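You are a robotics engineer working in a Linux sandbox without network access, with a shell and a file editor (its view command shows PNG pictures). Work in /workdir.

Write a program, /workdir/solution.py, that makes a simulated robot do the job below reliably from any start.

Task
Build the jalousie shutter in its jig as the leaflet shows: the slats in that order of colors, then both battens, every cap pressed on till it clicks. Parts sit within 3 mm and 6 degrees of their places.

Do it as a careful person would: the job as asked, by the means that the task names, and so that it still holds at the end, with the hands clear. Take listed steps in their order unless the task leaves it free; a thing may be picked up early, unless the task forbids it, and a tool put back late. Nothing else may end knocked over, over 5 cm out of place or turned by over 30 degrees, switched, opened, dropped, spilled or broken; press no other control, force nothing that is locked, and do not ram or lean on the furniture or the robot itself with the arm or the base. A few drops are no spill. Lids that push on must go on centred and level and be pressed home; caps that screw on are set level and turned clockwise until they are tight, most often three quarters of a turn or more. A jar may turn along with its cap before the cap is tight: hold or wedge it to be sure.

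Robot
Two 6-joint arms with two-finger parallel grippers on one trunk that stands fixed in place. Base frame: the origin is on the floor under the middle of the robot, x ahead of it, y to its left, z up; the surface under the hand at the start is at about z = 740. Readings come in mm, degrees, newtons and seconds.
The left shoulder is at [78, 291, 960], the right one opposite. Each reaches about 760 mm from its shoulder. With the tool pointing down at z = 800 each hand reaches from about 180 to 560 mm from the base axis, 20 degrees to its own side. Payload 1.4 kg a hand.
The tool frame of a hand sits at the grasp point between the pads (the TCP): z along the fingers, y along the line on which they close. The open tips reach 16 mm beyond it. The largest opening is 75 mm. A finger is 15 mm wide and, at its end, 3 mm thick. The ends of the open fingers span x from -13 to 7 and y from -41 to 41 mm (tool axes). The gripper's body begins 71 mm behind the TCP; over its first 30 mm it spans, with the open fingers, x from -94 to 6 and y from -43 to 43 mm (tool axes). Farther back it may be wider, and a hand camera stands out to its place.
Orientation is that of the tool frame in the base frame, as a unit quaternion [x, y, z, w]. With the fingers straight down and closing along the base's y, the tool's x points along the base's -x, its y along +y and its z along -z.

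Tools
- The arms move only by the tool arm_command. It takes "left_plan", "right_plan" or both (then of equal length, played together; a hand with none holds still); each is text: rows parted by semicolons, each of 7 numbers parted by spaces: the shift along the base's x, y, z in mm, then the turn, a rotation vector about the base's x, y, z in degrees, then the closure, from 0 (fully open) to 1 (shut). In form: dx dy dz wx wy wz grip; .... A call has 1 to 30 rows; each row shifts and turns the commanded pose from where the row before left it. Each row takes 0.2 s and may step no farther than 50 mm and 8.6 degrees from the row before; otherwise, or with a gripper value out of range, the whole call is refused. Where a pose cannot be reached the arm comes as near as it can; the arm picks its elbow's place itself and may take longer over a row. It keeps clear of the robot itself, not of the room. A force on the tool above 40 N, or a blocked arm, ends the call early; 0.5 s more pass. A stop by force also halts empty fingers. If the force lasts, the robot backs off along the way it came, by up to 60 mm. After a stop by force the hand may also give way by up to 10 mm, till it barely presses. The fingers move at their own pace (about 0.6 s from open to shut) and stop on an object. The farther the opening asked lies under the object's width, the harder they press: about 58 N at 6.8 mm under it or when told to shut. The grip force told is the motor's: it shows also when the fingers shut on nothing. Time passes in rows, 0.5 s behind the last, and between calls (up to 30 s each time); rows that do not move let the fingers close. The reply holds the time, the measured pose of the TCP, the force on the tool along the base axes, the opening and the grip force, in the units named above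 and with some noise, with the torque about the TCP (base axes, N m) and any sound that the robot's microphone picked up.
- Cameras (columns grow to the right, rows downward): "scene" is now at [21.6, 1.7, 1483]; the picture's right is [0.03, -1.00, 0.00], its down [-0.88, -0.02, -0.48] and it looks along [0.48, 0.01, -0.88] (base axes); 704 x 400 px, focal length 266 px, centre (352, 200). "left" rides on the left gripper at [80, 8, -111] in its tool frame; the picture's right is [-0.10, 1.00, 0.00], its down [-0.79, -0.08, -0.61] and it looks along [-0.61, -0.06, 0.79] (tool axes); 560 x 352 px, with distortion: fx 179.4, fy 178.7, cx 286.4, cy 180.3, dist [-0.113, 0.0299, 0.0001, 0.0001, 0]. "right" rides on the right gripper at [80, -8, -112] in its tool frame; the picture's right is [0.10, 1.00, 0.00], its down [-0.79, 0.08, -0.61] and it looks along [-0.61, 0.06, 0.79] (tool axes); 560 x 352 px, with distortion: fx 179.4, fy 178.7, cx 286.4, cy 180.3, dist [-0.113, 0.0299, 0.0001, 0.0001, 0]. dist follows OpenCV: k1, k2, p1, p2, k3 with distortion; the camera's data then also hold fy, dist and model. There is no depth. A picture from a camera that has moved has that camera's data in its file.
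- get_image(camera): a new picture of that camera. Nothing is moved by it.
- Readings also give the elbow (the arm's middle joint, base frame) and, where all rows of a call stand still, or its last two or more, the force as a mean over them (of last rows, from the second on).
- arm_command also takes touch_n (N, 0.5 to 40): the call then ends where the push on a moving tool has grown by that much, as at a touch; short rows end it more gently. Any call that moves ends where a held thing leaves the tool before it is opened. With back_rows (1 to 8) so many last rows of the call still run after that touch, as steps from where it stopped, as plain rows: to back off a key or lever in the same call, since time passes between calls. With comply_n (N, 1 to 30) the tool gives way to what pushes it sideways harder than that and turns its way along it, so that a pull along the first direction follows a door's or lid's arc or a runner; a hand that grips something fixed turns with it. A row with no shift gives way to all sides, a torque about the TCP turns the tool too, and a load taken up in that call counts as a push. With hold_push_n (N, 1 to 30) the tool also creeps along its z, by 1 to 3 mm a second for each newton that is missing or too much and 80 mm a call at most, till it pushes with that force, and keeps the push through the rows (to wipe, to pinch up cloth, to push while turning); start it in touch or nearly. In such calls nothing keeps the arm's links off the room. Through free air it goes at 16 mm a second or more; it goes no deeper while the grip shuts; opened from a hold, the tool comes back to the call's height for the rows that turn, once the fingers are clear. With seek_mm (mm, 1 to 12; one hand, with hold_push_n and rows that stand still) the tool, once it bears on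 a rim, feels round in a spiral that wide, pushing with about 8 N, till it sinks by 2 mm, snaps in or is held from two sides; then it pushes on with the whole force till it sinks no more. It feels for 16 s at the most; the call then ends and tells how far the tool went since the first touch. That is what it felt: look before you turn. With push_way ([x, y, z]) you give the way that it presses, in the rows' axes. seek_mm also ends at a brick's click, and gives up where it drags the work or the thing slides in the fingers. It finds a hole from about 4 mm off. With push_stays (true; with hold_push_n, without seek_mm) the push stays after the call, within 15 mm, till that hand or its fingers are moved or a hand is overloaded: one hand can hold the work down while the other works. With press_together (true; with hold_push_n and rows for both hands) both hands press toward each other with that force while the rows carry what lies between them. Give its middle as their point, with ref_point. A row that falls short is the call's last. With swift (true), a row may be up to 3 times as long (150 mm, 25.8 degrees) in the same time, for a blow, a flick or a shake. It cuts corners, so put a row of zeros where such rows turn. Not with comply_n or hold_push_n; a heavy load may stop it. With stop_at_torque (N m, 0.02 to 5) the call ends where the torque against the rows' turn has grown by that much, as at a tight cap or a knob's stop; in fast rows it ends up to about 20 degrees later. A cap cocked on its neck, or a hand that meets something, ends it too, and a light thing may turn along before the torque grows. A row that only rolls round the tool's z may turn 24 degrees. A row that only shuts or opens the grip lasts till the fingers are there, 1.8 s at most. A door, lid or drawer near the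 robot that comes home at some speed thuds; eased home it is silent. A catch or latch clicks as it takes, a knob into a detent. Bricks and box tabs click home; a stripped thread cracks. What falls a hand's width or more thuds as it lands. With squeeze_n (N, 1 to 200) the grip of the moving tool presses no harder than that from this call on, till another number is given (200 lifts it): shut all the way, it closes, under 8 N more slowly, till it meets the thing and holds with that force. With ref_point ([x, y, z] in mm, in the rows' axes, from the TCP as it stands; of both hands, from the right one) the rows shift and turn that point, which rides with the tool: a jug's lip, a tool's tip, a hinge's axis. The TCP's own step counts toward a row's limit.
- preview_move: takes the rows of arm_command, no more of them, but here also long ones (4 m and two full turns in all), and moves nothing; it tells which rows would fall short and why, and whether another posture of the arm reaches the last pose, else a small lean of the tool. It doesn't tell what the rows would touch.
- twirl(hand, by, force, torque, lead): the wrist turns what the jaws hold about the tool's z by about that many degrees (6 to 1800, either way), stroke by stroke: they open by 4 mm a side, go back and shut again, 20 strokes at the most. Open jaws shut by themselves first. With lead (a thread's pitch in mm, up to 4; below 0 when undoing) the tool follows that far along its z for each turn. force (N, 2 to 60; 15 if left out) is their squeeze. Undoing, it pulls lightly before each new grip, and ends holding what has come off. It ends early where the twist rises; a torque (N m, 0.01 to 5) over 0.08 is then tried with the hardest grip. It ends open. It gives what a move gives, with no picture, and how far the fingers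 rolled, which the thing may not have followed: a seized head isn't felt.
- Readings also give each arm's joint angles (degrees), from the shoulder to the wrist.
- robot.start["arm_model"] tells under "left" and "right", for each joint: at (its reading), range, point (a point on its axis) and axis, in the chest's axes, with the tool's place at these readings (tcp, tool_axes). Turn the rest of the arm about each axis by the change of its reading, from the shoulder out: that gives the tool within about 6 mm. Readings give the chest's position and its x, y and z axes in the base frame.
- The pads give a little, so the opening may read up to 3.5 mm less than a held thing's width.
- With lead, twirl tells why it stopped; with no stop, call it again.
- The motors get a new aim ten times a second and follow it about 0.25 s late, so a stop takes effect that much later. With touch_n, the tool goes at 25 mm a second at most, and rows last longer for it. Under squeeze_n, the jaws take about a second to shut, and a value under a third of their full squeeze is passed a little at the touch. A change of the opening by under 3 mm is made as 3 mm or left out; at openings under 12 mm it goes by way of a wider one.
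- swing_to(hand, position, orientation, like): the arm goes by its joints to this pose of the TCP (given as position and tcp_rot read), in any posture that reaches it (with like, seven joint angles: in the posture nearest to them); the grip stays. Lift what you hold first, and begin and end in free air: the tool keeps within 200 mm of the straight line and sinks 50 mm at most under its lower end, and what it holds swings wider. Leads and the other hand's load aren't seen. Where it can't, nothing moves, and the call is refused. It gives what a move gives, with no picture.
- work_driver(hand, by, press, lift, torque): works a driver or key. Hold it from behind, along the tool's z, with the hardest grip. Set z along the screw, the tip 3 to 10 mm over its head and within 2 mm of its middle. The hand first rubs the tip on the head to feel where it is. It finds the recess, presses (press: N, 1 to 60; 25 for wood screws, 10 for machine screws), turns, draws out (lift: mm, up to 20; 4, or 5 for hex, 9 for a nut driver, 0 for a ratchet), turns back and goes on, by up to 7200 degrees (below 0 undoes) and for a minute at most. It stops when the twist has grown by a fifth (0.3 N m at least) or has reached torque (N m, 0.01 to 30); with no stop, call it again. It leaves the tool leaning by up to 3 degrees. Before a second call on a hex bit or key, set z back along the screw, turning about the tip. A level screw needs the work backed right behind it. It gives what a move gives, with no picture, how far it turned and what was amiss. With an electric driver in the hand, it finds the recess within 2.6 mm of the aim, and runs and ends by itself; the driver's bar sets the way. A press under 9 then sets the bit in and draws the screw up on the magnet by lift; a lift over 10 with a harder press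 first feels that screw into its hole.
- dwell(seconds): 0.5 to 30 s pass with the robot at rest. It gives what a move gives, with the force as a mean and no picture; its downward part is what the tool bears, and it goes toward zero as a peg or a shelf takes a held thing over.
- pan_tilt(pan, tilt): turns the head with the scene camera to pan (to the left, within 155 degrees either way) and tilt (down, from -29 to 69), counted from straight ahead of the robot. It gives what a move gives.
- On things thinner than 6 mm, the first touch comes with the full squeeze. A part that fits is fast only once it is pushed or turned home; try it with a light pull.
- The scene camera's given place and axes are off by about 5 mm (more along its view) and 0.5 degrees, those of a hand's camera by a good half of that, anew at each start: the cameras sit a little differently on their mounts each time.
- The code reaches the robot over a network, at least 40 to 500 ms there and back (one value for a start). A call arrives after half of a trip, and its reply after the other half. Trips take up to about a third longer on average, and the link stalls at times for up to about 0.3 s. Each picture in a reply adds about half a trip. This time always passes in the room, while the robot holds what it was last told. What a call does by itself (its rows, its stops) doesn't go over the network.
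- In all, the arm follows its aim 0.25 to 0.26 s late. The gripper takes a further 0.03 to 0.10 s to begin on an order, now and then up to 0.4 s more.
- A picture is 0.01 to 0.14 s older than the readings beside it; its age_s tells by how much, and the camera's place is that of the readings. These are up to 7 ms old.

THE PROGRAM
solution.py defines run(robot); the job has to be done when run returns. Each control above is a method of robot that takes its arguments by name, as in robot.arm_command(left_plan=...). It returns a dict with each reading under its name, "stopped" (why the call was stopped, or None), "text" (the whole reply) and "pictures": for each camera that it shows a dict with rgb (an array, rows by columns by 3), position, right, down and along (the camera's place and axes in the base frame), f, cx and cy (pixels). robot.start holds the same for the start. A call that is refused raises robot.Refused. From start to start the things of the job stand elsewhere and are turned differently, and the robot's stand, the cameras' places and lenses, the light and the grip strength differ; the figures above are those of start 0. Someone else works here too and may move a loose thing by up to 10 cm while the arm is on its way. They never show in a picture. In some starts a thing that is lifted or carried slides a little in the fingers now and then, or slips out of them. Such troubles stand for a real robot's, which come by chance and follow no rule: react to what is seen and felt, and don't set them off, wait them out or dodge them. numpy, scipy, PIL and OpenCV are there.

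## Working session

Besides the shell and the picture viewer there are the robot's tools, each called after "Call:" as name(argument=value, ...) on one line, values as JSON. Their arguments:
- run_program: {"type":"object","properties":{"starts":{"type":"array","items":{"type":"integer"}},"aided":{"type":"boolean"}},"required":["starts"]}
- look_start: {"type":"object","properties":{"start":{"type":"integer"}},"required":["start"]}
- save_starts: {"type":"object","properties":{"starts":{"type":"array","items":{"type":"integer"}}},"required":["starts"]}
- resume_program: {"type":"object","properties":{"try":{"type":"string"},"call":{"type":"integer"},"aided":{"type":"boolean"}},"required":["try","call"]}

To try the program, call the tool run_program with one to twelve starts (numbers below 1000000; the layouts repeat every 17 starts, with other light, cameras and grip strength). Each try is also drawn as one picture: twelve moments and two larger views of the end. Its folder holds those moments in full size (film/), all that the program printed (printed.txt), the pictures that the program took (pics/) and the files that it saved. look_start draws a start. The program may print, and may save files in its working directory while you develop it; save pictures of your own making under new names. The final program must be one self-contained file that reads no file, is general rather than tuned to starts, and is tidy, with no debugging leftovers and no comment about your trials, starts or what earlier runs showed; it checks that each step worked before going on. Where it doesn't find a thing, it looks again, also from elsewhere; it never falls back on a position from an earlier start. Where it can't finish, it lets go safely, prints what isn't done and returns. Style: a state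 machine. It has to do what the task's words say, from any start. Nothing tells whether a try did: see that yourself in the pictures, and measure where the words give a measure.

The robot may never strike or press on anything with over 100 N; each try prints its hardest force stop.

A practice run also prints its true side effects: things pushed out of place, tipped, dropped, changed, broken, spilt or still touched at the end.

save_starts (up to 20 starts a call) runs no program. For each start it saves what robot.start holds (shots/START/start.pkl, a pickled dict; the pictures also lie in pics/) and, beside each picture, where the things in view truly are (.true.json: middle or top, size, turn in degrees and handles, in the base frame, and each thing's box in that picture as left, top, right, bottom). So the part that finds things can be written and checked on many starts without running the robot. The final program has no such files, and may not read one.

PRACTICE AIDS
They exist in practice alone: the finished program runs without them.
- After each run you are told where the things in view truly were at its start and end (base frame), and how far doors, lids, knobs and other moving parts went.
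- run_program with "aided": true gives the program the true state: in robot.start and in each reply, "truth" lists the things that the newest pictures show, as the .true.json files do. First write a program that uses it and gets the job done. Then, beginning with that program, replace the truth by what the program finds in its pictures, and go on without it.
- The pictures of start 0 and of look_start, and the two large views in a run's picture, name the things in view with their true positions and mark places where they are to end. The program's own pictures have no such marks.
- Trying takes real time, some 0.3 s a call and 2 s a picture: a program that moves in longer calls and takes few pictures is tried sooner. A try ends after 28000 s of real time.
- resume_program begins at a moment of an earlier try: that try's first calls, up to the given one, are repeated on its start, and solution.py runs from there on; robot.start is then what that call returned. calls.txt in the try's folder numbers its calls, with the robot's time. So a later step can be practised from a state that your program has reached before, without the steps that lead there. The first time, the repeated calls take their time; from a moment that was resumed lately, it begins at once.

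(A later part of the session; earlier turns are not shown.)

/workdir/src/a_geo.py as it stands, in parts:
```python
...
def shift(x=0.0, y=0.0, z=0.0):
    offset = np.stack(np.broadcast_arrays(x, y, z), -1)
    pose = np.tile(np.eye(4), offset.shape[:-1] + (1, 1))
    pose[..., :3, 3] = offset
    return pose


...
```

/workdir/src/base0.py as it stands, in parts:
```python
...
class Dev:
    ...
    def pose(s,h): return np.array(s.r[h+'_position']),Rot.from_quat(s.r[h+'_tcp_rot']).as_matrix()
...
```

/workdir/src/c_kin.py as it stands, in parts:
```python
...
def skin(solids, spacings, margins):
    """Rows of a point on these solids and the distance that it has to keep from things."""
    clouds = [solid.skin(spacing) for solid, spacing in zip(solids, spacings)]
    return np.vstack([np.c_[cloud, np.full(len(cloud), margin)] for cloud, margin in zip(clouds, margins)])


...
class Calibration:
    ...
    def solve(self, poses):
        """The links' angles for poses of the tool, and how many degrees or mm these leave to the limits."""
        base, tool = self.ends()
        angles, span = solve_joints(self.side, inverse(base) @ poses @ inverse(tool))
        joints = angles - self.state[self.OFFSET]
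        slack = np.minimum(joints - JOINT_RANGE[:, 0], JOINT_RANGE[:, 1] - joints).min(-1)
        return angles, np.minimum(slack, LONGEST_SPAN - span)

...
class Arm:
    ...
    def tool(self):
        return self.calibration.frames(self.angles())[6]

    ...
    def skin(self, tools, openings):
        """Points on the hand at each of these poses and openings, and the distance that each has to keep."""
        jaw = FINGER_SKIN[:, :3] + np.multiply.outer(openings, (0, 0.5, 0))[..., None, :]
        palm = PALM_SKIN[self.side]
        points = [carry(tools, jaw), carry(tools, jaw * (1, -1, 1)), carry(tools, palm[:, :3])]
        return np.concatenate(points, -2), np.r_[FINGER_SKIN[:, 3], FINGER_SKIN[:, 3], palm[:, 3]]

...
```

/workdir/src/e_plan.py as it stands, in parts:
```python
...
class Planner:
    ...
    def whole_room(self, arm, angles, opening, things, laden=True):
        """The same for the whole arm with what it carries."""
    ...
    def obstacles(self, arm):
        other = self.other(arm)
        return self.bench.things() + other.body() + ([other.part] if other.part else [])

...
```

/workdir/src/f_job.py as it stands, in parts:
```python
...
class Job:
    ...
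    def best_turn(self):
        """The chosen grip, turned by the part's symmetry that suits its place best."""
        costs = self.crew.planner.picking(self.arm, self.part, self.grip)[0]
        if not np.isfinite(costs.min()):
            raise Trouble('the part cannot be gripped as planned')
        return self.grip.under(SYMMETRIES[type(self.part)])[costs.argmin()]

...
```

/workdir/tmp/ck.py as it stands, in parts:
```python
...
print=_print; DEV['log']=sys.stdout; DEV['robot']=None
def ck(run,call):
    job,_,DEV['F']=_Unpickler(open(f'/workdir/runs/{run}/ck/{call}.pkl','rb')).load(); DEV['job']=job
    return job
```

```bash
cd /workdir; cat src/z_dev.py; cat lg.sh; cat ovz.py; cat tmp/ck.py; cat tmp/t13.py; ls runs; ls runs/014_start0 runs/014_start0/ck
```

```text
# ================================================================ DEV ONLY
import pickle, time, os, sys, traceback
np.set_printoptions(suppress=True, linewidth=220, precision=2)
DEV = dict(calls=0, log=None, n=0, job=None, t0=time.time(), truth={}, t=0.0)
def dlog(*a):
    if DEV['log'] is None: DEV['log'] = open('dev.txt', 'w')
    print('[%d %.0fs/%.0fs]' % (DEV['calls'], DEV['t'], time.time() - DEV['t0']), *a, file=DEV['log'], flush=True)
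def _overlay(view, edge_list, text, k=2):
    im = cv2.resize(np.clip(view.rgb, 0, 255).astype(np.uint8)[..., ::-1], None, fx=k, fy=k, interpolation=cv2.INTER_CUBIC)
    im = np.ascontiguousarray(im)
    for e in edge_list:
        for p, o, t in zip(e.pixels, e.offsets, e.trust):
            c = tuple(int(round(v * 16)) for v in (p + .5) * k - .5)
            cv2.circle(im, c, 20, (0, 255, 0) if t > 0.25 and abs(o) < 0.8 else (255, 0, 255), -1, cv2.LINE_AA, 4)
    if im.shape[1] != 704 * k: im = np.ascontiguousarray(im[::-1, ::-1])
    cv2.putText(im, text, (4, 18), 0, .6, (0, 255, 255), 1)
    return im
_best_fit = best_fit
def best_fit(mover, pairs, things, covariance, enough, tries):
    start = mover.pose
    fit = _best_fit(mover, pairs, things, covariance, enough, tries)
    DEV['n'] += 1
    kind = type(pairs[0][1]).__name__
    d = difference(start, fit.pose)
    each = [(int(((np.abs(e.offsets) < .8) & (e.trust > .25)).sum()), len(e.points)) for e in fit.edges]
    text = 'f%03d %s n=%d share=%.2f' % (DEV['n'], kind, fit.count, fit.share)
    dlog('   ', text, each, 'moved', d, 'sd', np.sqrt(np.diag(fit.covariance)))
    os.makedirs('ov', exist_ok=True)
    saved = [(v, v.rgb, v.hue, v.saturation, v.shades) for v in dict.fromkeys(v for v, _ in pairs)]
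    for v, *_ in saved: v.rgb, v.hue, v.saturation, v.shades = None, None, None, {}
    with open('ov/f%03d.pkl' % DEV['n'], 'wb') as f: _Pickler(f).dump((mover, start, pairs, things, covariance, DEV.get('last_truth')))
    for v, *rest in saved: v.rgb, v.hue, v.saturation, v.shades = rest
    views = list(dict.fromkeys(v for v, _ in pairs))
    cv2.imwrite('ov/f%03d.jpg' % DEV['n'], np.vstack([_overlay(v, [e for e in fit.edges if e.view is v], text) for v in views]), [1, 88])
    return fit
_call, _picture = Link.call, Link.picture
def _note_truth(r):
    for t in r.get('truth') or []:
        DEV['truth'].setdefault(t['name'], {})[tuple(t['centre'])] = (DEV['calls'], t)
def call(self, control, **kw):
    DEV['calls'] += 1
    try: r = _call(self, control, **kw)
    except Trouble as e:
        dlog('REFUSED', control, kw, e); raise
    DEV['t'] = r['t']
    known = ('t:', 'left_', 'right_', 'chest', 'head', 'left joints', 'right joints')
    extra = [l for l in r['text'].split('\n') if not l.startswith(known)]
    side = 'left' if 'left_plan' in kw or kw.get('hand') == 'left' else 'right'
    rows = kw.get(side + '_plan', '').count(';') + 1
    dlog('      call', control, side, rows, {k: v for k, v in kw.items() if 'plan' not in k and k not in ('position', 'orientation', 'hand')} or '', 'F', r[side + '_force'], 'w', r[side + '_grip_width'], r['stopped'] or '', extra or '')
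    return r
def picture(self, camera):
    DEV['calls'] += 1
    r = self.robot.get_image(camera=camera)
    DEV['last_truth'] = r.get('truth')
    dlog('      picture', camera)
    DEV.setdefault('pics', {})[r['pictures'][camera]['rgb'][::16, ::16].tobytes()] = (DEV['calls'], camera)
    return r['pictures'][camera]
Link.call, Link.picture = call, picture
_view_init = View.__init__
def view_init(self, lens, pose, parts, rgb=None):
    _view_init(self, lens, pose, parts, rgb)
    if rgb is not None: self.source = DEV.get('pics', {}).get(rgb[::16, ::16].tobytes())
View.__init__ = view_init
_send = Arm.send
def send(self, orders, **k):
    before = self.joints
    r = _send(self, orders, **k)
    with open('moves.pkl', 'ab') as f:
        pickle.dump(dict(call=DEV['calls'], name=self.name, state=DEV['job'].state.__name__, orders=solve_joints(self.side, np.array(orders))[0], before=before, joints=self.joints, sense=self.sense, held=self.part is not None, read=self.reading('joint angles'), force=self.reading('force')), f)
    return r
Arm.send = send
_settle = Arm.settle
def settle(self, pose, *a, **k):
    r = _settle(self, pose, *a, **k)
    dlog('    settled', self.name, difference(pose, self.tool()), 'q', self.joints.round())
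    return r
Arm.settle = settle
_line = Arm.line
def line(self, pose, *a, **k):
    r = _line(self, pose, *a, **k)
    dlog('    line end', self.name, difference(pose, self.tool()))
    return r
Arm.line = line
_locate = Crew.locate
def locate(self, part, views, covariance):
    r = _locate(self, part, views, covariance)
    job = DEV['job']
    rel = part.place() - self.bench.frame.place()
    msg = ''
    T = DEV.get('last_truth') or []
    F = DEV.setdefault('F', None)
    for t in T:
        if t['name'] == 'shutter frame' and F is None: F = DEV['F'] = np.r_[t['centre'][:2], TABLE]
    key = {Slat: 'slat', Batten: 'batten', Cap: 'cap'}[type(part)]
    c = [np.array(t['centre']) - F for t in T if t['name'].endswith(key)] if F is not None else []
    if c:
        rel = carry(inverse(self.bench.frame.pose), part.place()[None])[0]
        msg = 'truth err %s' % (rel - min(c, key=lambda p: norm(p - rel))).round(1)
    if job.target is not None and job.state.__name__ in ('present', 'insert', 'check', 'press', 'align', 'push_home'):
        msg += ' in berth axes %s' % difference(np.eye(4), inverse(job.berth.home) @ part.pose @ inverse(job.target) @ job.berth.home)
    dlog('    locate', r, rel.round(1), msg)
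    return r
Crew.locate = locate
class _Pickler(pickle.Pickler):
    def persistent_id(self, obj):
        if obj is DEV['robot']: return ('robot',)
        if isinstance(obj, type) and globals().get(obj.__name__) is obj and obj.__module__ == Job.__module__: return ('class', obj.__name__)
class _Unpickler(pickle.Unpickler):
    def persistent_load(self, key):
        return DEV['robot'] if key[0] == 'robot' else globals()[key[1]]
_step = Job.step
def step(self):
    name = self.state.__name__
    os.makedirs('ck', exist_ok=True)
    try:
        with open('ck/%d.pkl' % DEV['calls'], 'wb') as f: _Pickler(f).dump((self, DEV['n'], DEV.get('F')))
    except Exception as e: dlog('no checkpoint', e)
    dlog('STATE', name, getattr(self.berth, 'name', ''), getattr(self.arm, 'name', ''))
    if STOP and eval(STOP): self.state = None; return
    _step(self)
    if name == 'choose' and self.grip is not None:
        P = self.grip.poses[0]
        dlog('   chose', self.arm.name, self.part.place().round(), 'pad', carry(P, PAD[None])[0].round(), 'z', P[:3, 2], 'cost', self.grip.costs)
    if name in ('survey', 'find_bench') and self.crew.bench:
        dlog('   stock', ' '.join('%s%s' % (p.colour[:2], carry(inverse(self.crew.bench.frame.pose), p.place()[None])[0].round().astype(int).tolist()) for p in self.crew.bench.loose))
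    if name == 'calibrate':
        for arm in self.crew.arms: dlog('   calibration', arm.name, 'mount', difference(MOUNTS[arm.side], arm.calibration.mount), '\n', arm.calibration.state)
Job.step = step
_print = print
def print(*a, **k):
    _print(*a, **k)
    if 'file' not in k: dlog('PRINT', *a)
def run(robot):
    DEV['robot'] = robot
    if RESUME:
        with open(RESUME, 'rb') as f: job, DEV['n'], DEV['F'] = _Unpickler(f).load()
        DEV['calls'] = int(os.path.basename(RESUME)[:-4])
        if PATCH: exec(PATCH)
    else: job = Job(robot)
    DEV['job'] = job
    try: job.run()
    except Exception:
        dlog(traceback.format_exc()); _print(traceback.format_exc()[-700:])
    _print('real %.0f s, robot %.0f s, calls %d' % (time.time() - DEV['t0'], DEV['t'], DEV['calls']))
#!/bin/bash
# lg.sh RUN [from-call] [to-call]
grep -v "call arm_command.*w [0-9.]*  *$" runs/$1/dev.txt | grep -v "  picture" | awk -v a=${2:-0} -v b=${3:-99999} '{n=substr($1,2)+0; if(substr($1,1,1)!="["||(n>=a&&n<=b))print}' | sed 's/  */ /g; s/\[ /[/g' | cut -c1-200
import cv2,numpy as np,sys
# ovz.py run fNNN[:view[:x0,y0,x1,y1]] ... -> tmp/z.png ; crops around the marked points
run=sys.argv[1]; out=[]; S=420
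for a in sys.argv[2:]:
    im=cv2.imread(f'runs/{run}/ov/f{int(a):03d}.jpg'); h=704 if im.shape[1]==1120 else 800
    for k in range(im.shape[0]//h):
        v=im[k*h:(k+1)*h]; b,g,r=[v[...,i].astype(int) for i in range(3)]
        m=((g>190)&(r<110)&(b<110))|((r>190)&(b>190)&(g<110)); m[:24]=0
        ys,xs=np.nonzero(m)
        if len(xs)<3: c=cv2.resize(v,(S,S))
        else:
            x0,x1=np.percentile(xs,(1,99)); y0,y1=np.percentile(ys,(1,99)); s=int(max(x1-x0,y1-y0,70)/2+22); cx,cy=int((x0+x1)/2),int((y0+y1)/2)
            p=cv2.copyMakeBorder(v,s,s,s,s,cv2.BORDER_CONSTANT); c=cv2.resize(p[cy:cy+2*s,cx:cx+2*s],(S,S),interpolation=cv2.INTER_CUBIC)
        cv2.putText(c,f'{a}.{k}',(3,14),0,.5,(0,255,255),1); out.append(c)
cols=min(len(out),4 if len(out)>6 or len(out)==4 else 3); out+=[out[0]*0]*(-len(out)%cols)
cv2.imwrite('tmp/z.png',np.vstack([np.hstack(out[i:i+cols]) for i in range(0,len(out),cols)]))
import sys,os
os.environ.setdefault('OMP_NUM_THREADS','1')
from common import *
def load_all(run=None):
    src=''.join(open(f).read() for f in sorted(glob.glob('/workdir/src/[a-h]_*.py')))
    return src+"\nRESUME=STOP=PATCH=None\n"+open('/workdir/src/z_dev.py').read()
exec(load_all())
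print=_print; DEV['log']=sys.stdout; DEV['robot']=None
def ck(run,call):
    job,_,DEV['F']=_Unpickler(open(f'/workdir/runs/{run}/ck/{call}.pkl','rb')).load(); DEV['job']=job
    return job
from common import *
exec(load_src('a_geo','b_see','c_kin','d_survey','e_plan'))
class R: pass
def setup(s):
    L=survey_log(s); l=[l for l in L if l['name']=='get_image']; p=l[0]['r']['pictures']['scene']; v=View(Lens(p),camera_pose(p),[],p['rgb'])
    rob=R(); rob.start=dict(l[0]['state'],pictures={x['kw']['camera']:x['r']['pictures'][x['kw']['camera']] for x in l})
    link=Link(rob); arms=[Arm(link,'left'),Arm(link,'right')]
    b=Bench(v); b.take_stock(v)
    order=[SLAT_COLOURS[k] for k in b.read_order(v).argmax(1)]
    # move the world onto the true frame position
    d=shift(*np.r_[np.round((b.frame.place()[:2]-(545,30))/50)*50+(545,30)-b.frame.place()[:2],0])
    for t in b.things(): t.pose=d@t.pose
    return b,arms,Planner(arms,b,np.random.default_rng(1)),order
def desc(g):
    P=g.poses[0]; pad=carry(P,PAD[None])[0]
    return 'pad %s z %s w %.0f'%(pad.round(),P[:3,2].round(2),g.widths[0])
if __name__=='__main__':
  print(len(FINGER_SKIN),len(PALM_SKIN[1]),[len(x) for x in LINK_SKIN.values()],{k.__name__:len(v) for k,v in GRIPS.items()})
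  for s in map(int,sys.argv[1:]):
    b,arms,pl,order=setup(s); print('==',s,b.frame.place(),''.join(c[0] for c in order),''.join(type(p).__name__[0] for p in b.loose))
    for berth in berths(b.frame,order):
        t0=time.time(); parts=[p for p in b.loose if p.colour==berth.colour][:4]; pl.spots={}
        o=pl.first_grip(parts,berth,arms); part=o[0] if o else parts[0]
        if o is None: print('  ',berth.name,'IMPOSSIBLE',[p.place().round() for p in parts]); part.pose=berth.home; b.loose.remove(part); b.fitted.append(part); continue
        arm,g=o[1:]; b.loose.remove(part); arm.part,arm.grip,arm.width=part,g.poses[0],g.widths[0]; txt=f'{arm.name} {desc(g)}'
        for hop in range(3):
            pc=pl.placing(arm,berth,Grips(arm.grip,arm.width,0.))[0]
            h=None if berth.kind is Cap else (pl.hand_over(arm,berth,1) or (None if np.isfinite(pc.min()) else pl.hand_over(arm,berth,2)))
            if h is None or pc.min()<h[0]+1: txt+=' | place %.1f rel %s'%(pc.min(),berth.releases[pc.min(0).argmin()]); break
            arm.part=None; arm=pl.other(arm); arm.part,arm.grip,arm.width=part,h[1].poses[0],h[1].widths[0]; txt+=f' -> ({h[0]:.1f}) {arm.name} {desc(h[1])}'
        arm.part=None; part.pose=berth.home; b.fitted.append(part)
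        print('  ',berth.name,g.costs.round(1),txt,'%.1fs'%(time.time()-t0),flush=True)
002_start1
004_start0
005_start0
006_start0
007_start0
007_start1
007_start10
007_start11
007_start2
007_start3
007_start4
007_start5
007_start6
007_start7
007_start8
007_start9
008_start12
008_start13
008_start14
008_start15
008_start16
009_start0
010_start0
011_start0
012_start0
013_start0
014_start0
runs/014_start0:
calls.txt
ck
dev.txt
film
film.png
moves.pkl
ov
pics
printed.txt
solution.py

runs/014_start0/ck:
319.pkl
321.pkl
330.pkl
342.pkl
347.pkl
362.pkl
365.pkl
367.pkl
375.pkl
380.pkl
389.pkl
392.pkl
394.pkl
402.pkl
407.pkl
413.pkl
421.pkl
424.pkl
426.pkl
```

```bash
cd /workdir; ./lg.sh 014_start0 | grep -v " Frame n" | sed 's/ sd .*//' | cut -c1-190; cat runs/014_start0/printed.txt | tail -5
```

```text
[319 0s/320s] STATE survey slat 6 left
[321 733s/326s] stock gr[56, -315, 4] gr[34, -230, 4] br[-55, -510, 6] br[-282, -191, 6] br[-12, -371, 6] br[-104, -363, 6]
[321 733s/326s] STATE choose slat 6 left
[321 733s/327s] chose right [606. -244. 744.] pad [-54. 0. 2.] z [0.41 0. -0.91] cost [7.75]
[321 733s/327s] STATE pick the far batten right
[323 741s/332s] f167 Batten n=102 share=0.97 [(102, 105)] moved [0.45 0.31 0.83 0. -0.15 0.35]
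[323 741s/332s] locate True [54.4 -315.1 4.8] truth err [-0.6 -0.1 0.8]
[323 741s/332s] f168 Batten n=85 share=1.00 [(85, 85)] moved [-0.32 -0.11 0.73 0.12 0.12 0.6 ]
[323 741s/332s] locate True [35.4 -230.6 4.7] truth err [1.4 -0.6 0.7]
[323 741s/332s] f169 Cap n=37 share=0.88 [(37, 42)] moved [-0.92 0.33 0.12 0. -0. 0.01]
[323 741s/332s] locate True [-11.4 -371.5 6.6] truth err [0.6 -0.5 -0.4]
[323 741s/332s] f170 Cap n=0 share=0.00 [(0, 0)] moved [0. 0. 0. 0. 0. 0.]
[323 741s/332s] locate False [-103.8 -363. 6.5] truth err [-91.8 8. -0.5]
[325 746s/335s] settled right [0.12 1.33 -0.27 0.59 -0.26 -0.02] q [9. 49. 84. 25. 95. 7.]
[326 746s/336s] f172 Batten n=92 share=0.81 [(92, 114)] moved [-0.02 0.24 -0.22 -0. 0.01 0.04]
[326 746s/336s] locate True [55.9 -314.9 4.6] truth err [0.9 0.1 0.6]
[328 751s/338s] settled right [0.44 1.09 0.72 -0.02 -0.11 -0.09] q [9. 51. 84. 23. 96. 7.]
[330 756s/342s] line end right [-0.97 -0.38 -2.3 0.19 0.28 0.16]
[330 756s/342s] STATE carry the far batten right
[330 756s/343s] STATE hand_over the far batten right
[333 770s/353s] settled left [0.45 -0.81 -1.58 0.13 -0.21 -0.05] q [24. -4. 113. 26. 70. -73.]
[334 770s/355s] f174 Batten n=80 share=0.87 [(80, 92)] moved [-0.83 0.79 -1.61 -0.22 0.48 -0.44]
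[334 770s/355s] locate True [-76.3 -49.5 217.4] truth err [0.7 0.5 -0.6]
[335 774s/358s] settled left [0.47 1.09 -0.19 0.19 -0.47 0.25] q [25. 1. 113. 20. 71. -71.]
[336 774s/359s] f176 Batten n=75 share=0.82 [(75, 92)] moved [0.24 0.29 0.01 0.05 -0.52 -0.06]
[336 774s/359s] locate True [-76. -49.3 217.4] truth err [1. 0.7 -0.6]
[338 779s/363s] settled left [-0.11 0.07 -0.92 -0.14 0.27 -0.05] q [26. 5. 113. 17. 71. -71.]
[341 785s/369s] line end right [-0.43 -0.06 -0.58 -0.33 0.06 0.12]
[342 792s/374s] STATE carry the far batten left
[342 792s/374s] STATE present the far batten left
[344 797s/378s] settled left [-0.51 2.06 1.06 -0.14 -0.15 0.23] q [7. 61. 54. 41. 45. -78.]
[347 805s/388s] f179 Batten n=156 share=0.77 [(77, 98), (79, 104)] moved [-0.39 0.3 0.8 0.26 1.78 -0.01]
[347 805s/388s] locate True [81.7 3.2 80.7] truth err [0.7 0.2 -0.3] in berth axes [3.18 0.79 29.66 1.77 -0.2 0.27]
[347 805s/388s] STATE insert the far batten left
[349 812s/393s] settled left [-0.14 -0.56 -0.61 -0.08 -0.17 -0.09] q [7. 60. 59. 36. 45. -78.]
[351 812s/396s] f181 Batten n=140 share=0.74 [(56, 89), (84, 100)] moved [-0.26 -0.29 0.79 -0.22 -3.07 -0.02]
[351 812s/396s] locate True [82.1 -1.1 70.8] truth err [0.1 -0.1 -0.2] in berth axes [-1.12 0.41 19.82 -3.13 0.16 -0.21]
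[356 825s/405s] settled left [-0.2 0.04 0.33 -0.03 -0.05 -0.05] q [7. 64. 51. 43. 45. -78.]
[357 828s/408s] line end left [-0.4 -0.11 0.67 0.01 0.07 -0.19]
[359 828s/411s] f183 Batten n=139 share=0.74 [(51, 84), (88, 103)] moved [0.29 0.27 0.16 -0.02 0.52 0.13]
[359 828s/411s] locate True [82.2 0.8 59.5] truth err [0.2 -0.2 0.5] in berth axes [0.85 0.29 8.45 0.57 -0.07 -0.09]
[360 832s/417s] line end left [-1.07 -3.04 4.98 -1.92 0.15 -0.37]
[362 836s/421s] line end left [2.18 0.18 3.18 -0.09 -0.8 0.08]
[362 836s/421s] STATE check the far batten left
[364 836s/424s] f185 Batten n=160 share=0.78 [(104, 109), (56, 96)] moved [0.87 -0.6 1.27 -0.02 -0.88 -0.04]
[364 836s/424s] locate True [83.4 -0.6 52.3] truth err [0.4 0.4 0.3] in berth axes [-0.61 -0.86 1.27 -0.88 0.02 -0.04]
[365 845s/428s] STATE survey the far batten left
[367 852s/433s] stock gr[34, -230, 4] br[-55, -510, 6] br[-283, -191, 6] br[-12, -371, 6] br[-104, -363, 6]
[367 852s/433s] STATE choose the far batten left
[367 852s/433s] chose right [584. -159. 744.] pad [0. 0. 3.] z [0.64 0. -0.77] cost [2.07]
[367 852s/433s] STATE pick the near batten right
[369 858s/437s] f188 Batten n=75 share=0.86 [(75, 87)] moved [-0.07 -0.01 0.67 0.01 0.01 0.35]
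[369 858s/437s] locate True [36.1 -230.5 4.7] truth err [2.1 -0.5 0.7]
[369 858s/437s] f189 Cap n=34 share=0.87 [(34, 39)] moved [-0.55 0.48 0.23 -0. -0.01 -0.04]
[369 858s/437s] locate True [-11.3 -371.4 6.7] truth err [0.7 -0.4 -0.3]
[369 858s/437s] f190 Cap n=0 share=0.00 [(0, 0)] moved [0. 0. 0. 0. 0. 0.]
[369 858s/437s] locate False [-104. -363.1 6.5] truth err [-92. 7.9 -0.5]
[371 864s/439s] settled right [-0.89 1.76 -1.06 0.01 0.2 0.11] q [20. 51. 86. 8. 108. 19.]
[372 864s/440s] f192 Batten n=78 share=0.85 [(78, 92)] moved [0.21 -0.12 0.24 -0.01 -0.05 -0. ]
[372 864s/440s] locate True [32.4 -230.1 4.9] truth err [-1.6 -0.1 0.9]
[373 867s/442s] settled right [0.63 0.39 1.63 -0.12 -0.34 0.29] q [21. 52. 88. 5. 108. 19.]
[375 871s/446s] line end right [-1.24 -0.65 -3.28 -0.01 0.44 -0.01]
[375 871s/446s] STATE carry the near batten right
[375 871s/446s] STATE present the near batten right
[377 880s/452s] settled right [-0.91 -2.62 -2.9 -0.54 0.19 -0.33] q [37. 54. 64. 38. 61. -47.]
[380 885s/459s] f195 Batten n=145 share=0.83 [(89, 102), (56, 72)] moved [-0.52 1.48 -1.74 -0.22 -1.5 -0.24]
[380 885s/460s] locate True [-83.3 -0.9 75.5] truth err [-0.3 0.1 0.5] in berth axes [-0.91 0.82 24.46 -1.42 0.68 -0.43]
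[380 885s/460s] STATE insert the near batten right
[381 889s/462s] settled right [-0.37 -0.66 0.88 -0.27 -0.01 -0.09] q [37. 56. 61. 40. 60. -48.]
[383 889s/464s] f197 Batten n=152 share=0.86 [(95, 104), (63, 72)] moved [0.15 -0.06 0.19 -0.06 -0.01 0.04]
[383 889s/464s] locate True [-82.7 -0.5 71.8] truth err [0.3 -0.5 -0.2] in berth axes [-0.47 0.21 20.83 0.04 0.23 -0.02]
[384 893s/469s] line end right [-0.94 0.87 1.31 0.18 0.37 0.15]
[386 893s/471s] f199 Batten n=139 share=0.81 [(74, 100), (65, 71)] moved [0.08 -0.14 0.04 -0.26 0.77 0.03]
[386 893s/471s] locate True [-82.8 0.6 60.2] truth err [0.2 -0.4 0.2] in berth axes [0.58 0.3 9.19 1.08 -0.07 0.08]
[387 895s/475s] line end right [0.82 0.32 0.31 -0.3 0.16 -0.1 ]
[389 899s/478s] line end right [-0.18 -0.08 -2.57 -0.21 -0.06 0.03]
[389 899s/479s] STATE check the near batten right
[391 899s/480s] f201 Batten n=177 share=0.88 [(97, 109), (80, 92)] moved [-0.76 0.78 0.71 0.09 -0.44 0.03]
[391 899s/480s] locate True [-83.3 0.8 51.7] truth err [-0.3 -0.2 -0.3] in berth axes [0.78 0.76 0.71 -0.44 -0.09 0.03]
[392 905s/483s] STATE survey the near batten right
[394 912s/487s] stock br[-56, -511, 6] br[-283, -192, 6] br[-12, -371, 6] br[-104, -363, 6]
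[394 912s/487s] STATE choose the near batten right
[394 912s/487s] chose right [538. -300. 746.] pad [0. 0. 2.] z [0.71 0. -0.71] cost [3.17]
[394 912s/487s] STATE pick cap 1 right
[396 918s/491s] f204 Cap n=34 share=0.89 [(34, 38)] moved [-0.5 0.24 0.17 -0.01 -0.01 0. ]
[396 918s/491s] locate True [-10.8 -370.8 6.7] truth err [1.2 0.2 -0.3]
[396 918s/491s] f205 Cap n=0 share=0.00 [(0, 0)] moved [0. 0. 0. 0. 0. 0.]
[396 918s/491s] locate False [-55.7 -510.9 6.5] truth err [1.3 -1.9 -0.5]
[396 918s/491s] f206 Cap n=32 share=0.82 [(31, 39)] moved [0.01 -1.44 0.7 -0. 0. 0.1 ]
[396 918s/491s] locate True [-104.4 -364.9 7.2] truth err [0.6 -0.9 0.2]
[398 923s/493s] settled right [2.4 -0.92 0.16 0.24 0.01 0.04] q [-5. 41. 108. -2. 63. -35.]
[399 923s/494s] f208 Cap n=34 share=0.81 [(34, 42)] moved [1.44 1.49 -1.08 -0.19 0.01 -0.87]
[399 923s/494s] locate True [-8.9 -368.8 5.6] truth err [3.1 2.2 -1.4]
[400 926s/496s] settled right [1.05 0.14 -0.45 0.02 0.15 0.12] q [-5. 44. 108. -6. 64. -34.]
[402 930s/499s] line end right [0.54 0.64 0.27 -0.09 -0.21 0.21]
[402 930s/499s] STATE carry cap 1 right
[402 930s/499s] STATE present cap 1 right
[404 936s/504s] settled right [-1.9 -0.49 0.35 -0.06 0. 0.17] q [27. 59. 58. 20. 94. 1.]
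[407 942s/512s] f211 Cap n=35 share=0.88 [(11, 11), (24, 29)] moved [-4.46 -1.83 2.63 0.17 -1.56 0.03]
[407 942s/512s] locate True [75.8 -112.5 84.5] truth err [-0.2 -0.5 0.5] in berth axes [-6.69 -2.48 22.97 0.1 -1.52 0.07]
[407 942s/512s] STATE insert cap 1 right
[408 946s/514s] settled right [0.11 0.09 0.48 0.2 -0.32 -0.07] q [26. 63. 53. 22. 94. 2.]
[410 946s/516s] f213 Cap n=33 share=0.75 [(9, 13), (24, 31)] moved [-0.37 -0.32 -0. -0.32 -0.19 0.11]
[410 946s/517s] locate True [81.7 -110.2 73.3] truth err [-0.3 -0.2 0.3] in berth axes [-0.82 -0.24 11.76 -0.15 -0.42 -0.09]
[413 954s/523s] settled right [-0.3 -0.33 -0.9 -0.06 0.17 -0.18] q [26. 64. 51. 24. 94. 2.]
[413 954s/523s] STATE press cap 1 right
[414 958s/531s] line end right [0.66 -0.39 2.42 -0.06 -0.46 -0.46]
[416 960s/538s] call arm_command right 3 F [-1.5, -1.2, 18.3] w 14.5 ['heard: snap']
[421 968s/556s] line end right [1.26 0.97 1.13 0.26 -0.55 -0.16]
[421 968s/556s] STATE check cap 1 right
[423 968s/558s] f215 Cap n=34 share=0.53 [(10, 28), (23, 36)] moved [0.85 -0.08 1.41 -0.23 0.34 0.55]
[423 968s/558s] locate False [82.5 -110. 61.5] truth err [-0.5 0. -1.5] in berth axes [0. 0. 0. 0. 0. 0.]
[424 975s/561s] STATE survey cap 1 right
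[426 982s/566s] stock br[-56, -511, 6] br[-283, -192, 6] br[-105, -363, 6]
[426 982s/566s] STATE choose cap 1 right
[426 982s/566s] chose left [267. -121. 746.] pad [0. 0. 2.] z [0.54 0. -0.84] cost [2.3]
[426 982s/566s] STATE pick cap 2 left
[426 982s/566s] PRINT pick: the left arm finds no free way
[426 982s/566s] STATE recover cap 2 left
[426 982s/566s] STATE give_up cap 2 left
[426 982s/566s] PRINT not done: cap 2, cap 3, cap 4
pick: the left arm finds no free way
not done: cap 2, cap 3, cap 4
real 566 s, robot 982 s, calls 426
```

View /workdir/runs/014_start0/film.png

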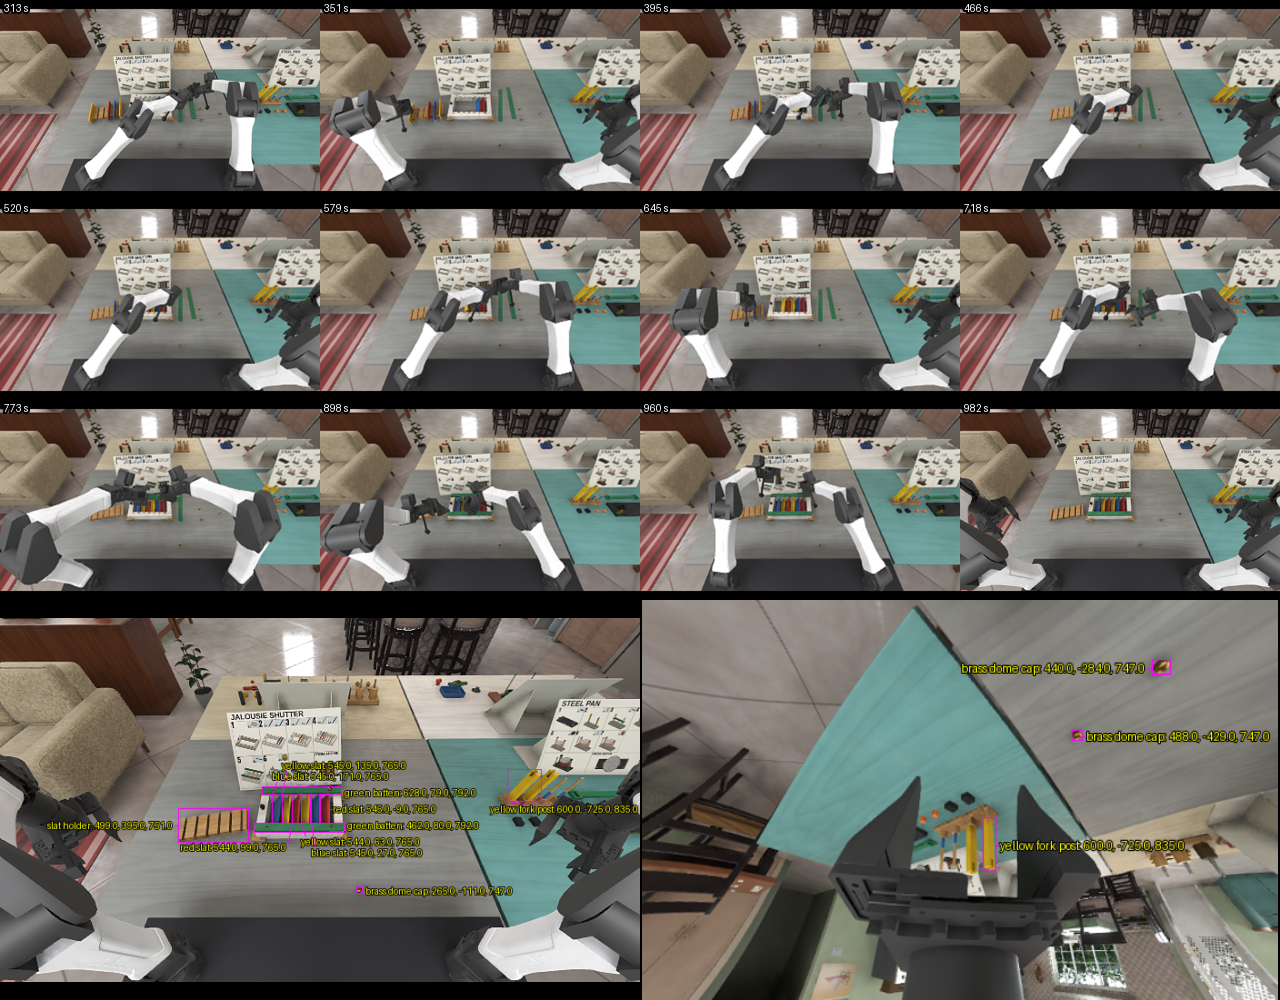

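```bash
cd /workdir; ls -l --time-style=full-iso runs/007_start*/printed.txt | awk '{print $7,$9}' | sort | head -20; tail -qn1 runs/007_start{0,1,2,3}/printed.txt; cat tmp/common.py; sed -n 1,400p runs/014_start0/dev.txt | grep -A12 "STATE press" | cut -c1-150
cd tmp; cat > t20.py <<'E'
exec(open('ck.py').read())
job=ck('014_start0',426); crew=job.crew; arm=job.arm; pl=crew.planner
print(job.state.__name__, arm.name)
g=job.best_turn(); tool=shift(z=50)@job.part.pose@g.poses[0]; ang,sl=arm.calibration.solve(tool); print(tool.round(2),ang,sl)
pts,m=arm.skin(tool[None],75.); print(pts[0].min(0), pl.whole_room(arm,ang[None],75.,pl.obstacles(arm)))
E
python3 t20.py
```

```text
02:22:45.742473986 runs/007_start4/printed.txt
02:22:46.082474000 runs/007_start3/printed.txt
02:22:46.238474007 runs/007_start10/printed.txt
02:22:46.298474009 runs/007_start0/printed.txt
02:22:59.710474575 runs/007_start11/printed.txt
02:22:59.942474585 runs/007_start2/printed.txt
02:23:00.242474597 runs/007_start5/printed.txt
02:23:00.350474602 runs/007_start1/printed.txt
02:23:12.562475117 runs/007_start7/printed.txt
02:23:12.650475121 runs/007_start8/printed.txt
02:23:13.126475141 runs/007_start9/printed.txt
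02:23:13.858475172 runs/007_start6/printed.txt
{'left': (array([27.6, 10.6, 82.7, 86.3, 90.2, 27.1]), array([ 298.3,  153.3, 1024.6])), 'right': (array([-27.7,   4.8, 101.3,  74.1,  90.5, -27.2]), array([ 274.8, -437.4,  973. ]))}
{'left': (array([10. ,  5.7, 87.9, 86.1, 89.5,  9.4]), array([ 307.3,  247.8, 1026.9])), 'right': (array([-19.2,   5.8, 100.8,  73.9,  90.5, -18.7]), array([ 295.5, -398.6,  970.2]))}
{'left': (array([27.4,  9.3, 95.8, 74.4, 90.3, 26.8]), array([297.8, 155.1, 973.8])), 'right': (array([30.8, 15.1, 88.7, 75.7, 89.8, 30.3]), array([ 310.5, -124.7,  974.1]))}
{'left': (array([24.8,  5.1, 92.9, 81.6, 90.3, 24.2]), array([ 285.6,  176.9, 1007.6])), 'right': (array([-23.8,   5.4, 101.1,  74. ,  90.5, -23.2]), array([ 285. , -419.8,  970.8]))}
import pickle,sys,glob,time
def load_src(*fs):
    return ''.join(open(f'/workdir/src/{f}.py').read() for f in fs)
def survey_log(s):
    return pickle.load(open(glob.glob(f'/workdir/runs/00[78]_start{s}/log.pkl')[0],'rb'))

import numpy as np, cv2
np.set_printoptions(suppress=True,linewidth=200,precision=2)
def overlay(view,edge_list,k=2,rot=True,text=''):
    im=cv2.resize(np.clip(view.rgb,0,255).astype(np.uint8)[...,::-1],None,fx=k,fy=k,interpolation=cv2.INTER_CUBIC)
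    im=np.ascontiguousarray(im)
    for e in edge_list:
        for p,n,o,t in zip(e.pixels,e.normals,e.offsets,e.trust):
            good=t>0.25 and abs(o)<0.8
            c=tuple(int(round(v*16)) for v in (p+.5)*k-.5)
            cv2.circle(im,c,int(16*(1+k/4)),(0,255,0) if good else (255,0,255),-1,cv2.LINE_AA,4)
    if rot: im=np.ascontiguousarray(im[::-1,::-1])
    cv2.putText(im,text,(4,14),0,.5,(0,255,255),1)
    return im
def tile(ims,cols,out='/workdir/tmp/z.png'):
    h=max(i.shape[0] for i in ims); w=max(i.shape[1] for i in ims)
    W=np.zeros((h*((len(ims)+cols-1)//cols),w*cols,3),np.uint8)
    for i,im in enumerate(ims): W[i//cols*h:i//cols*h+im.shape[0],i%cols*w:i%cols*w+im.shape[1]]=im
    cv2.imwrite(out,W)
[413 954s/523s] STATE press cap 1 right
[414 958s/531s]       call arm_command right 15  F [-11.7, -6.7, 6.0] w 14.5  
[414 958s/531s]     line end right [ 0.66 -0.39  2.42 -0.06 -0.46 -0.46]
[415 959s/534s]       call arm_command right 3  F [-12.5, -7.2, 11.6] w 14.5  
[416 960s/538s]       call arm_command right 3  F [-1.5, -1.2, 18.3] w 14.5  ['heard: snap']
[417 962s/542s]       call arm_command right 3  F [-7.1, -2.9, 22.4] w 14.5  
[418 963s/546s]       call arm_command right 3  F [-4.5, -3.2, 24.1] w 14.5  
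[419 965s/550s]       call arm_command right 5  F [-14.4, -7.5, 4.0] w 14.5  
[420 966s/554s]       call arm_command right 4  F [2.7, 1.5, 3.2] w 22.4  
[421 968s/556s]       call arm_command right 6  F [12.4, 6.4, -1.6] w 22.4  
[421 968s/556s]     line end right [ 1.26  0.97  1.13  0.26 -0.55 -0.16]
[421 968s/556s] STATE check cap 1 right
[422 968s/557s]       picture left
give_up left
[[  -0.78    0.38    0.5   262.38]
 [   0.32    0.92   -0.21 -119.23]
 [  -0.54    0.     -0.84  809.72]
 [   0.      0.      0.      1.  ]] [ 69.34  35.68 100.08  21.27 112.05  42.46] 57.086180232606964
[ 121.04 -195.02  793.  ] [-38.96]
```

```bash
cd /workdir; python3 - <<'E'
import json,glob
f=glob.glob('shots/0/pics/*scene*.true.json')[0]
d=json.load(open(f)); d=d if isinstance(d,list) else d.get('things',d)
seen=set()
for t in d:
    if t['name'] not in seen and any(k in t['name'] for k in ('cap','batten','slat','frame','jig')): seen.add(t['name']); print(t)
E
python3 ovz.py 014_start0 204 208 211 213 215 181
```

```text
{'name': 'blue slat', 'centre': [510.0, 336.0, 771.0], 'size': [7.0, 150.0, 46.0], 'yaw': -79.0, 'tilt': 0, 'foot_top_z': [748.0, 794.0]}
{'name': 'yellow slat', 'centre': [481.0, 493.0, 771.0], 'size': [7.0, 150.0, 46.0], 'yaw': -79.0, 'tilt': 0, 'foot_top_z': [748.0, 794.0], 'box': [200, 155, 213, 201]}
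{'name': 'red slat', 'centre': [503.0, 375.0, 771.0], 'size': [7.0, 150.0, 46.0], 'yaw': -79.0, 'tilt': 0, 'foot_top_z': [748.0, 794.0], 'box': [240, 151, 247, 191]}
{'name': 'green batten', 'centre': [579.0, -150.0, 744.0], 'size': [304.0, 31.0, 9.0], 'yaw': -6.0, 'tilt': 0, 'foot_top_z': [740.0, 749.0], 'box': [395, 128, 408, 200]}
{'name': 'brass dome cap', 'centre': [488.0, -429.0, 747.0], 'size': [16.0, 16.0, 14.0], 'yaw': -158.0, 'tilt': 0, 'foot_top_z': [740.0, 754.0]}
{'name': 'shutter frame', 'centre': [545.0, 80.0, 773.0], 'size': [304.0, 196.0, 65.0], 'yaw': -90.0, 'tilt': 0, 'foot_top_z': [740.0, 805.0], 'box': [284, 138, 382, 194]}
{'name': 'slat holder', 'centre': [499.0, 395.0, 751.0], 'size': [236.0, 90.0, 22.0], 'yaw': -79.0, 'tilt': 0, 'foot_top_z': [740.0, 762.0], 'box': [208, 164, 277, 194]}
```

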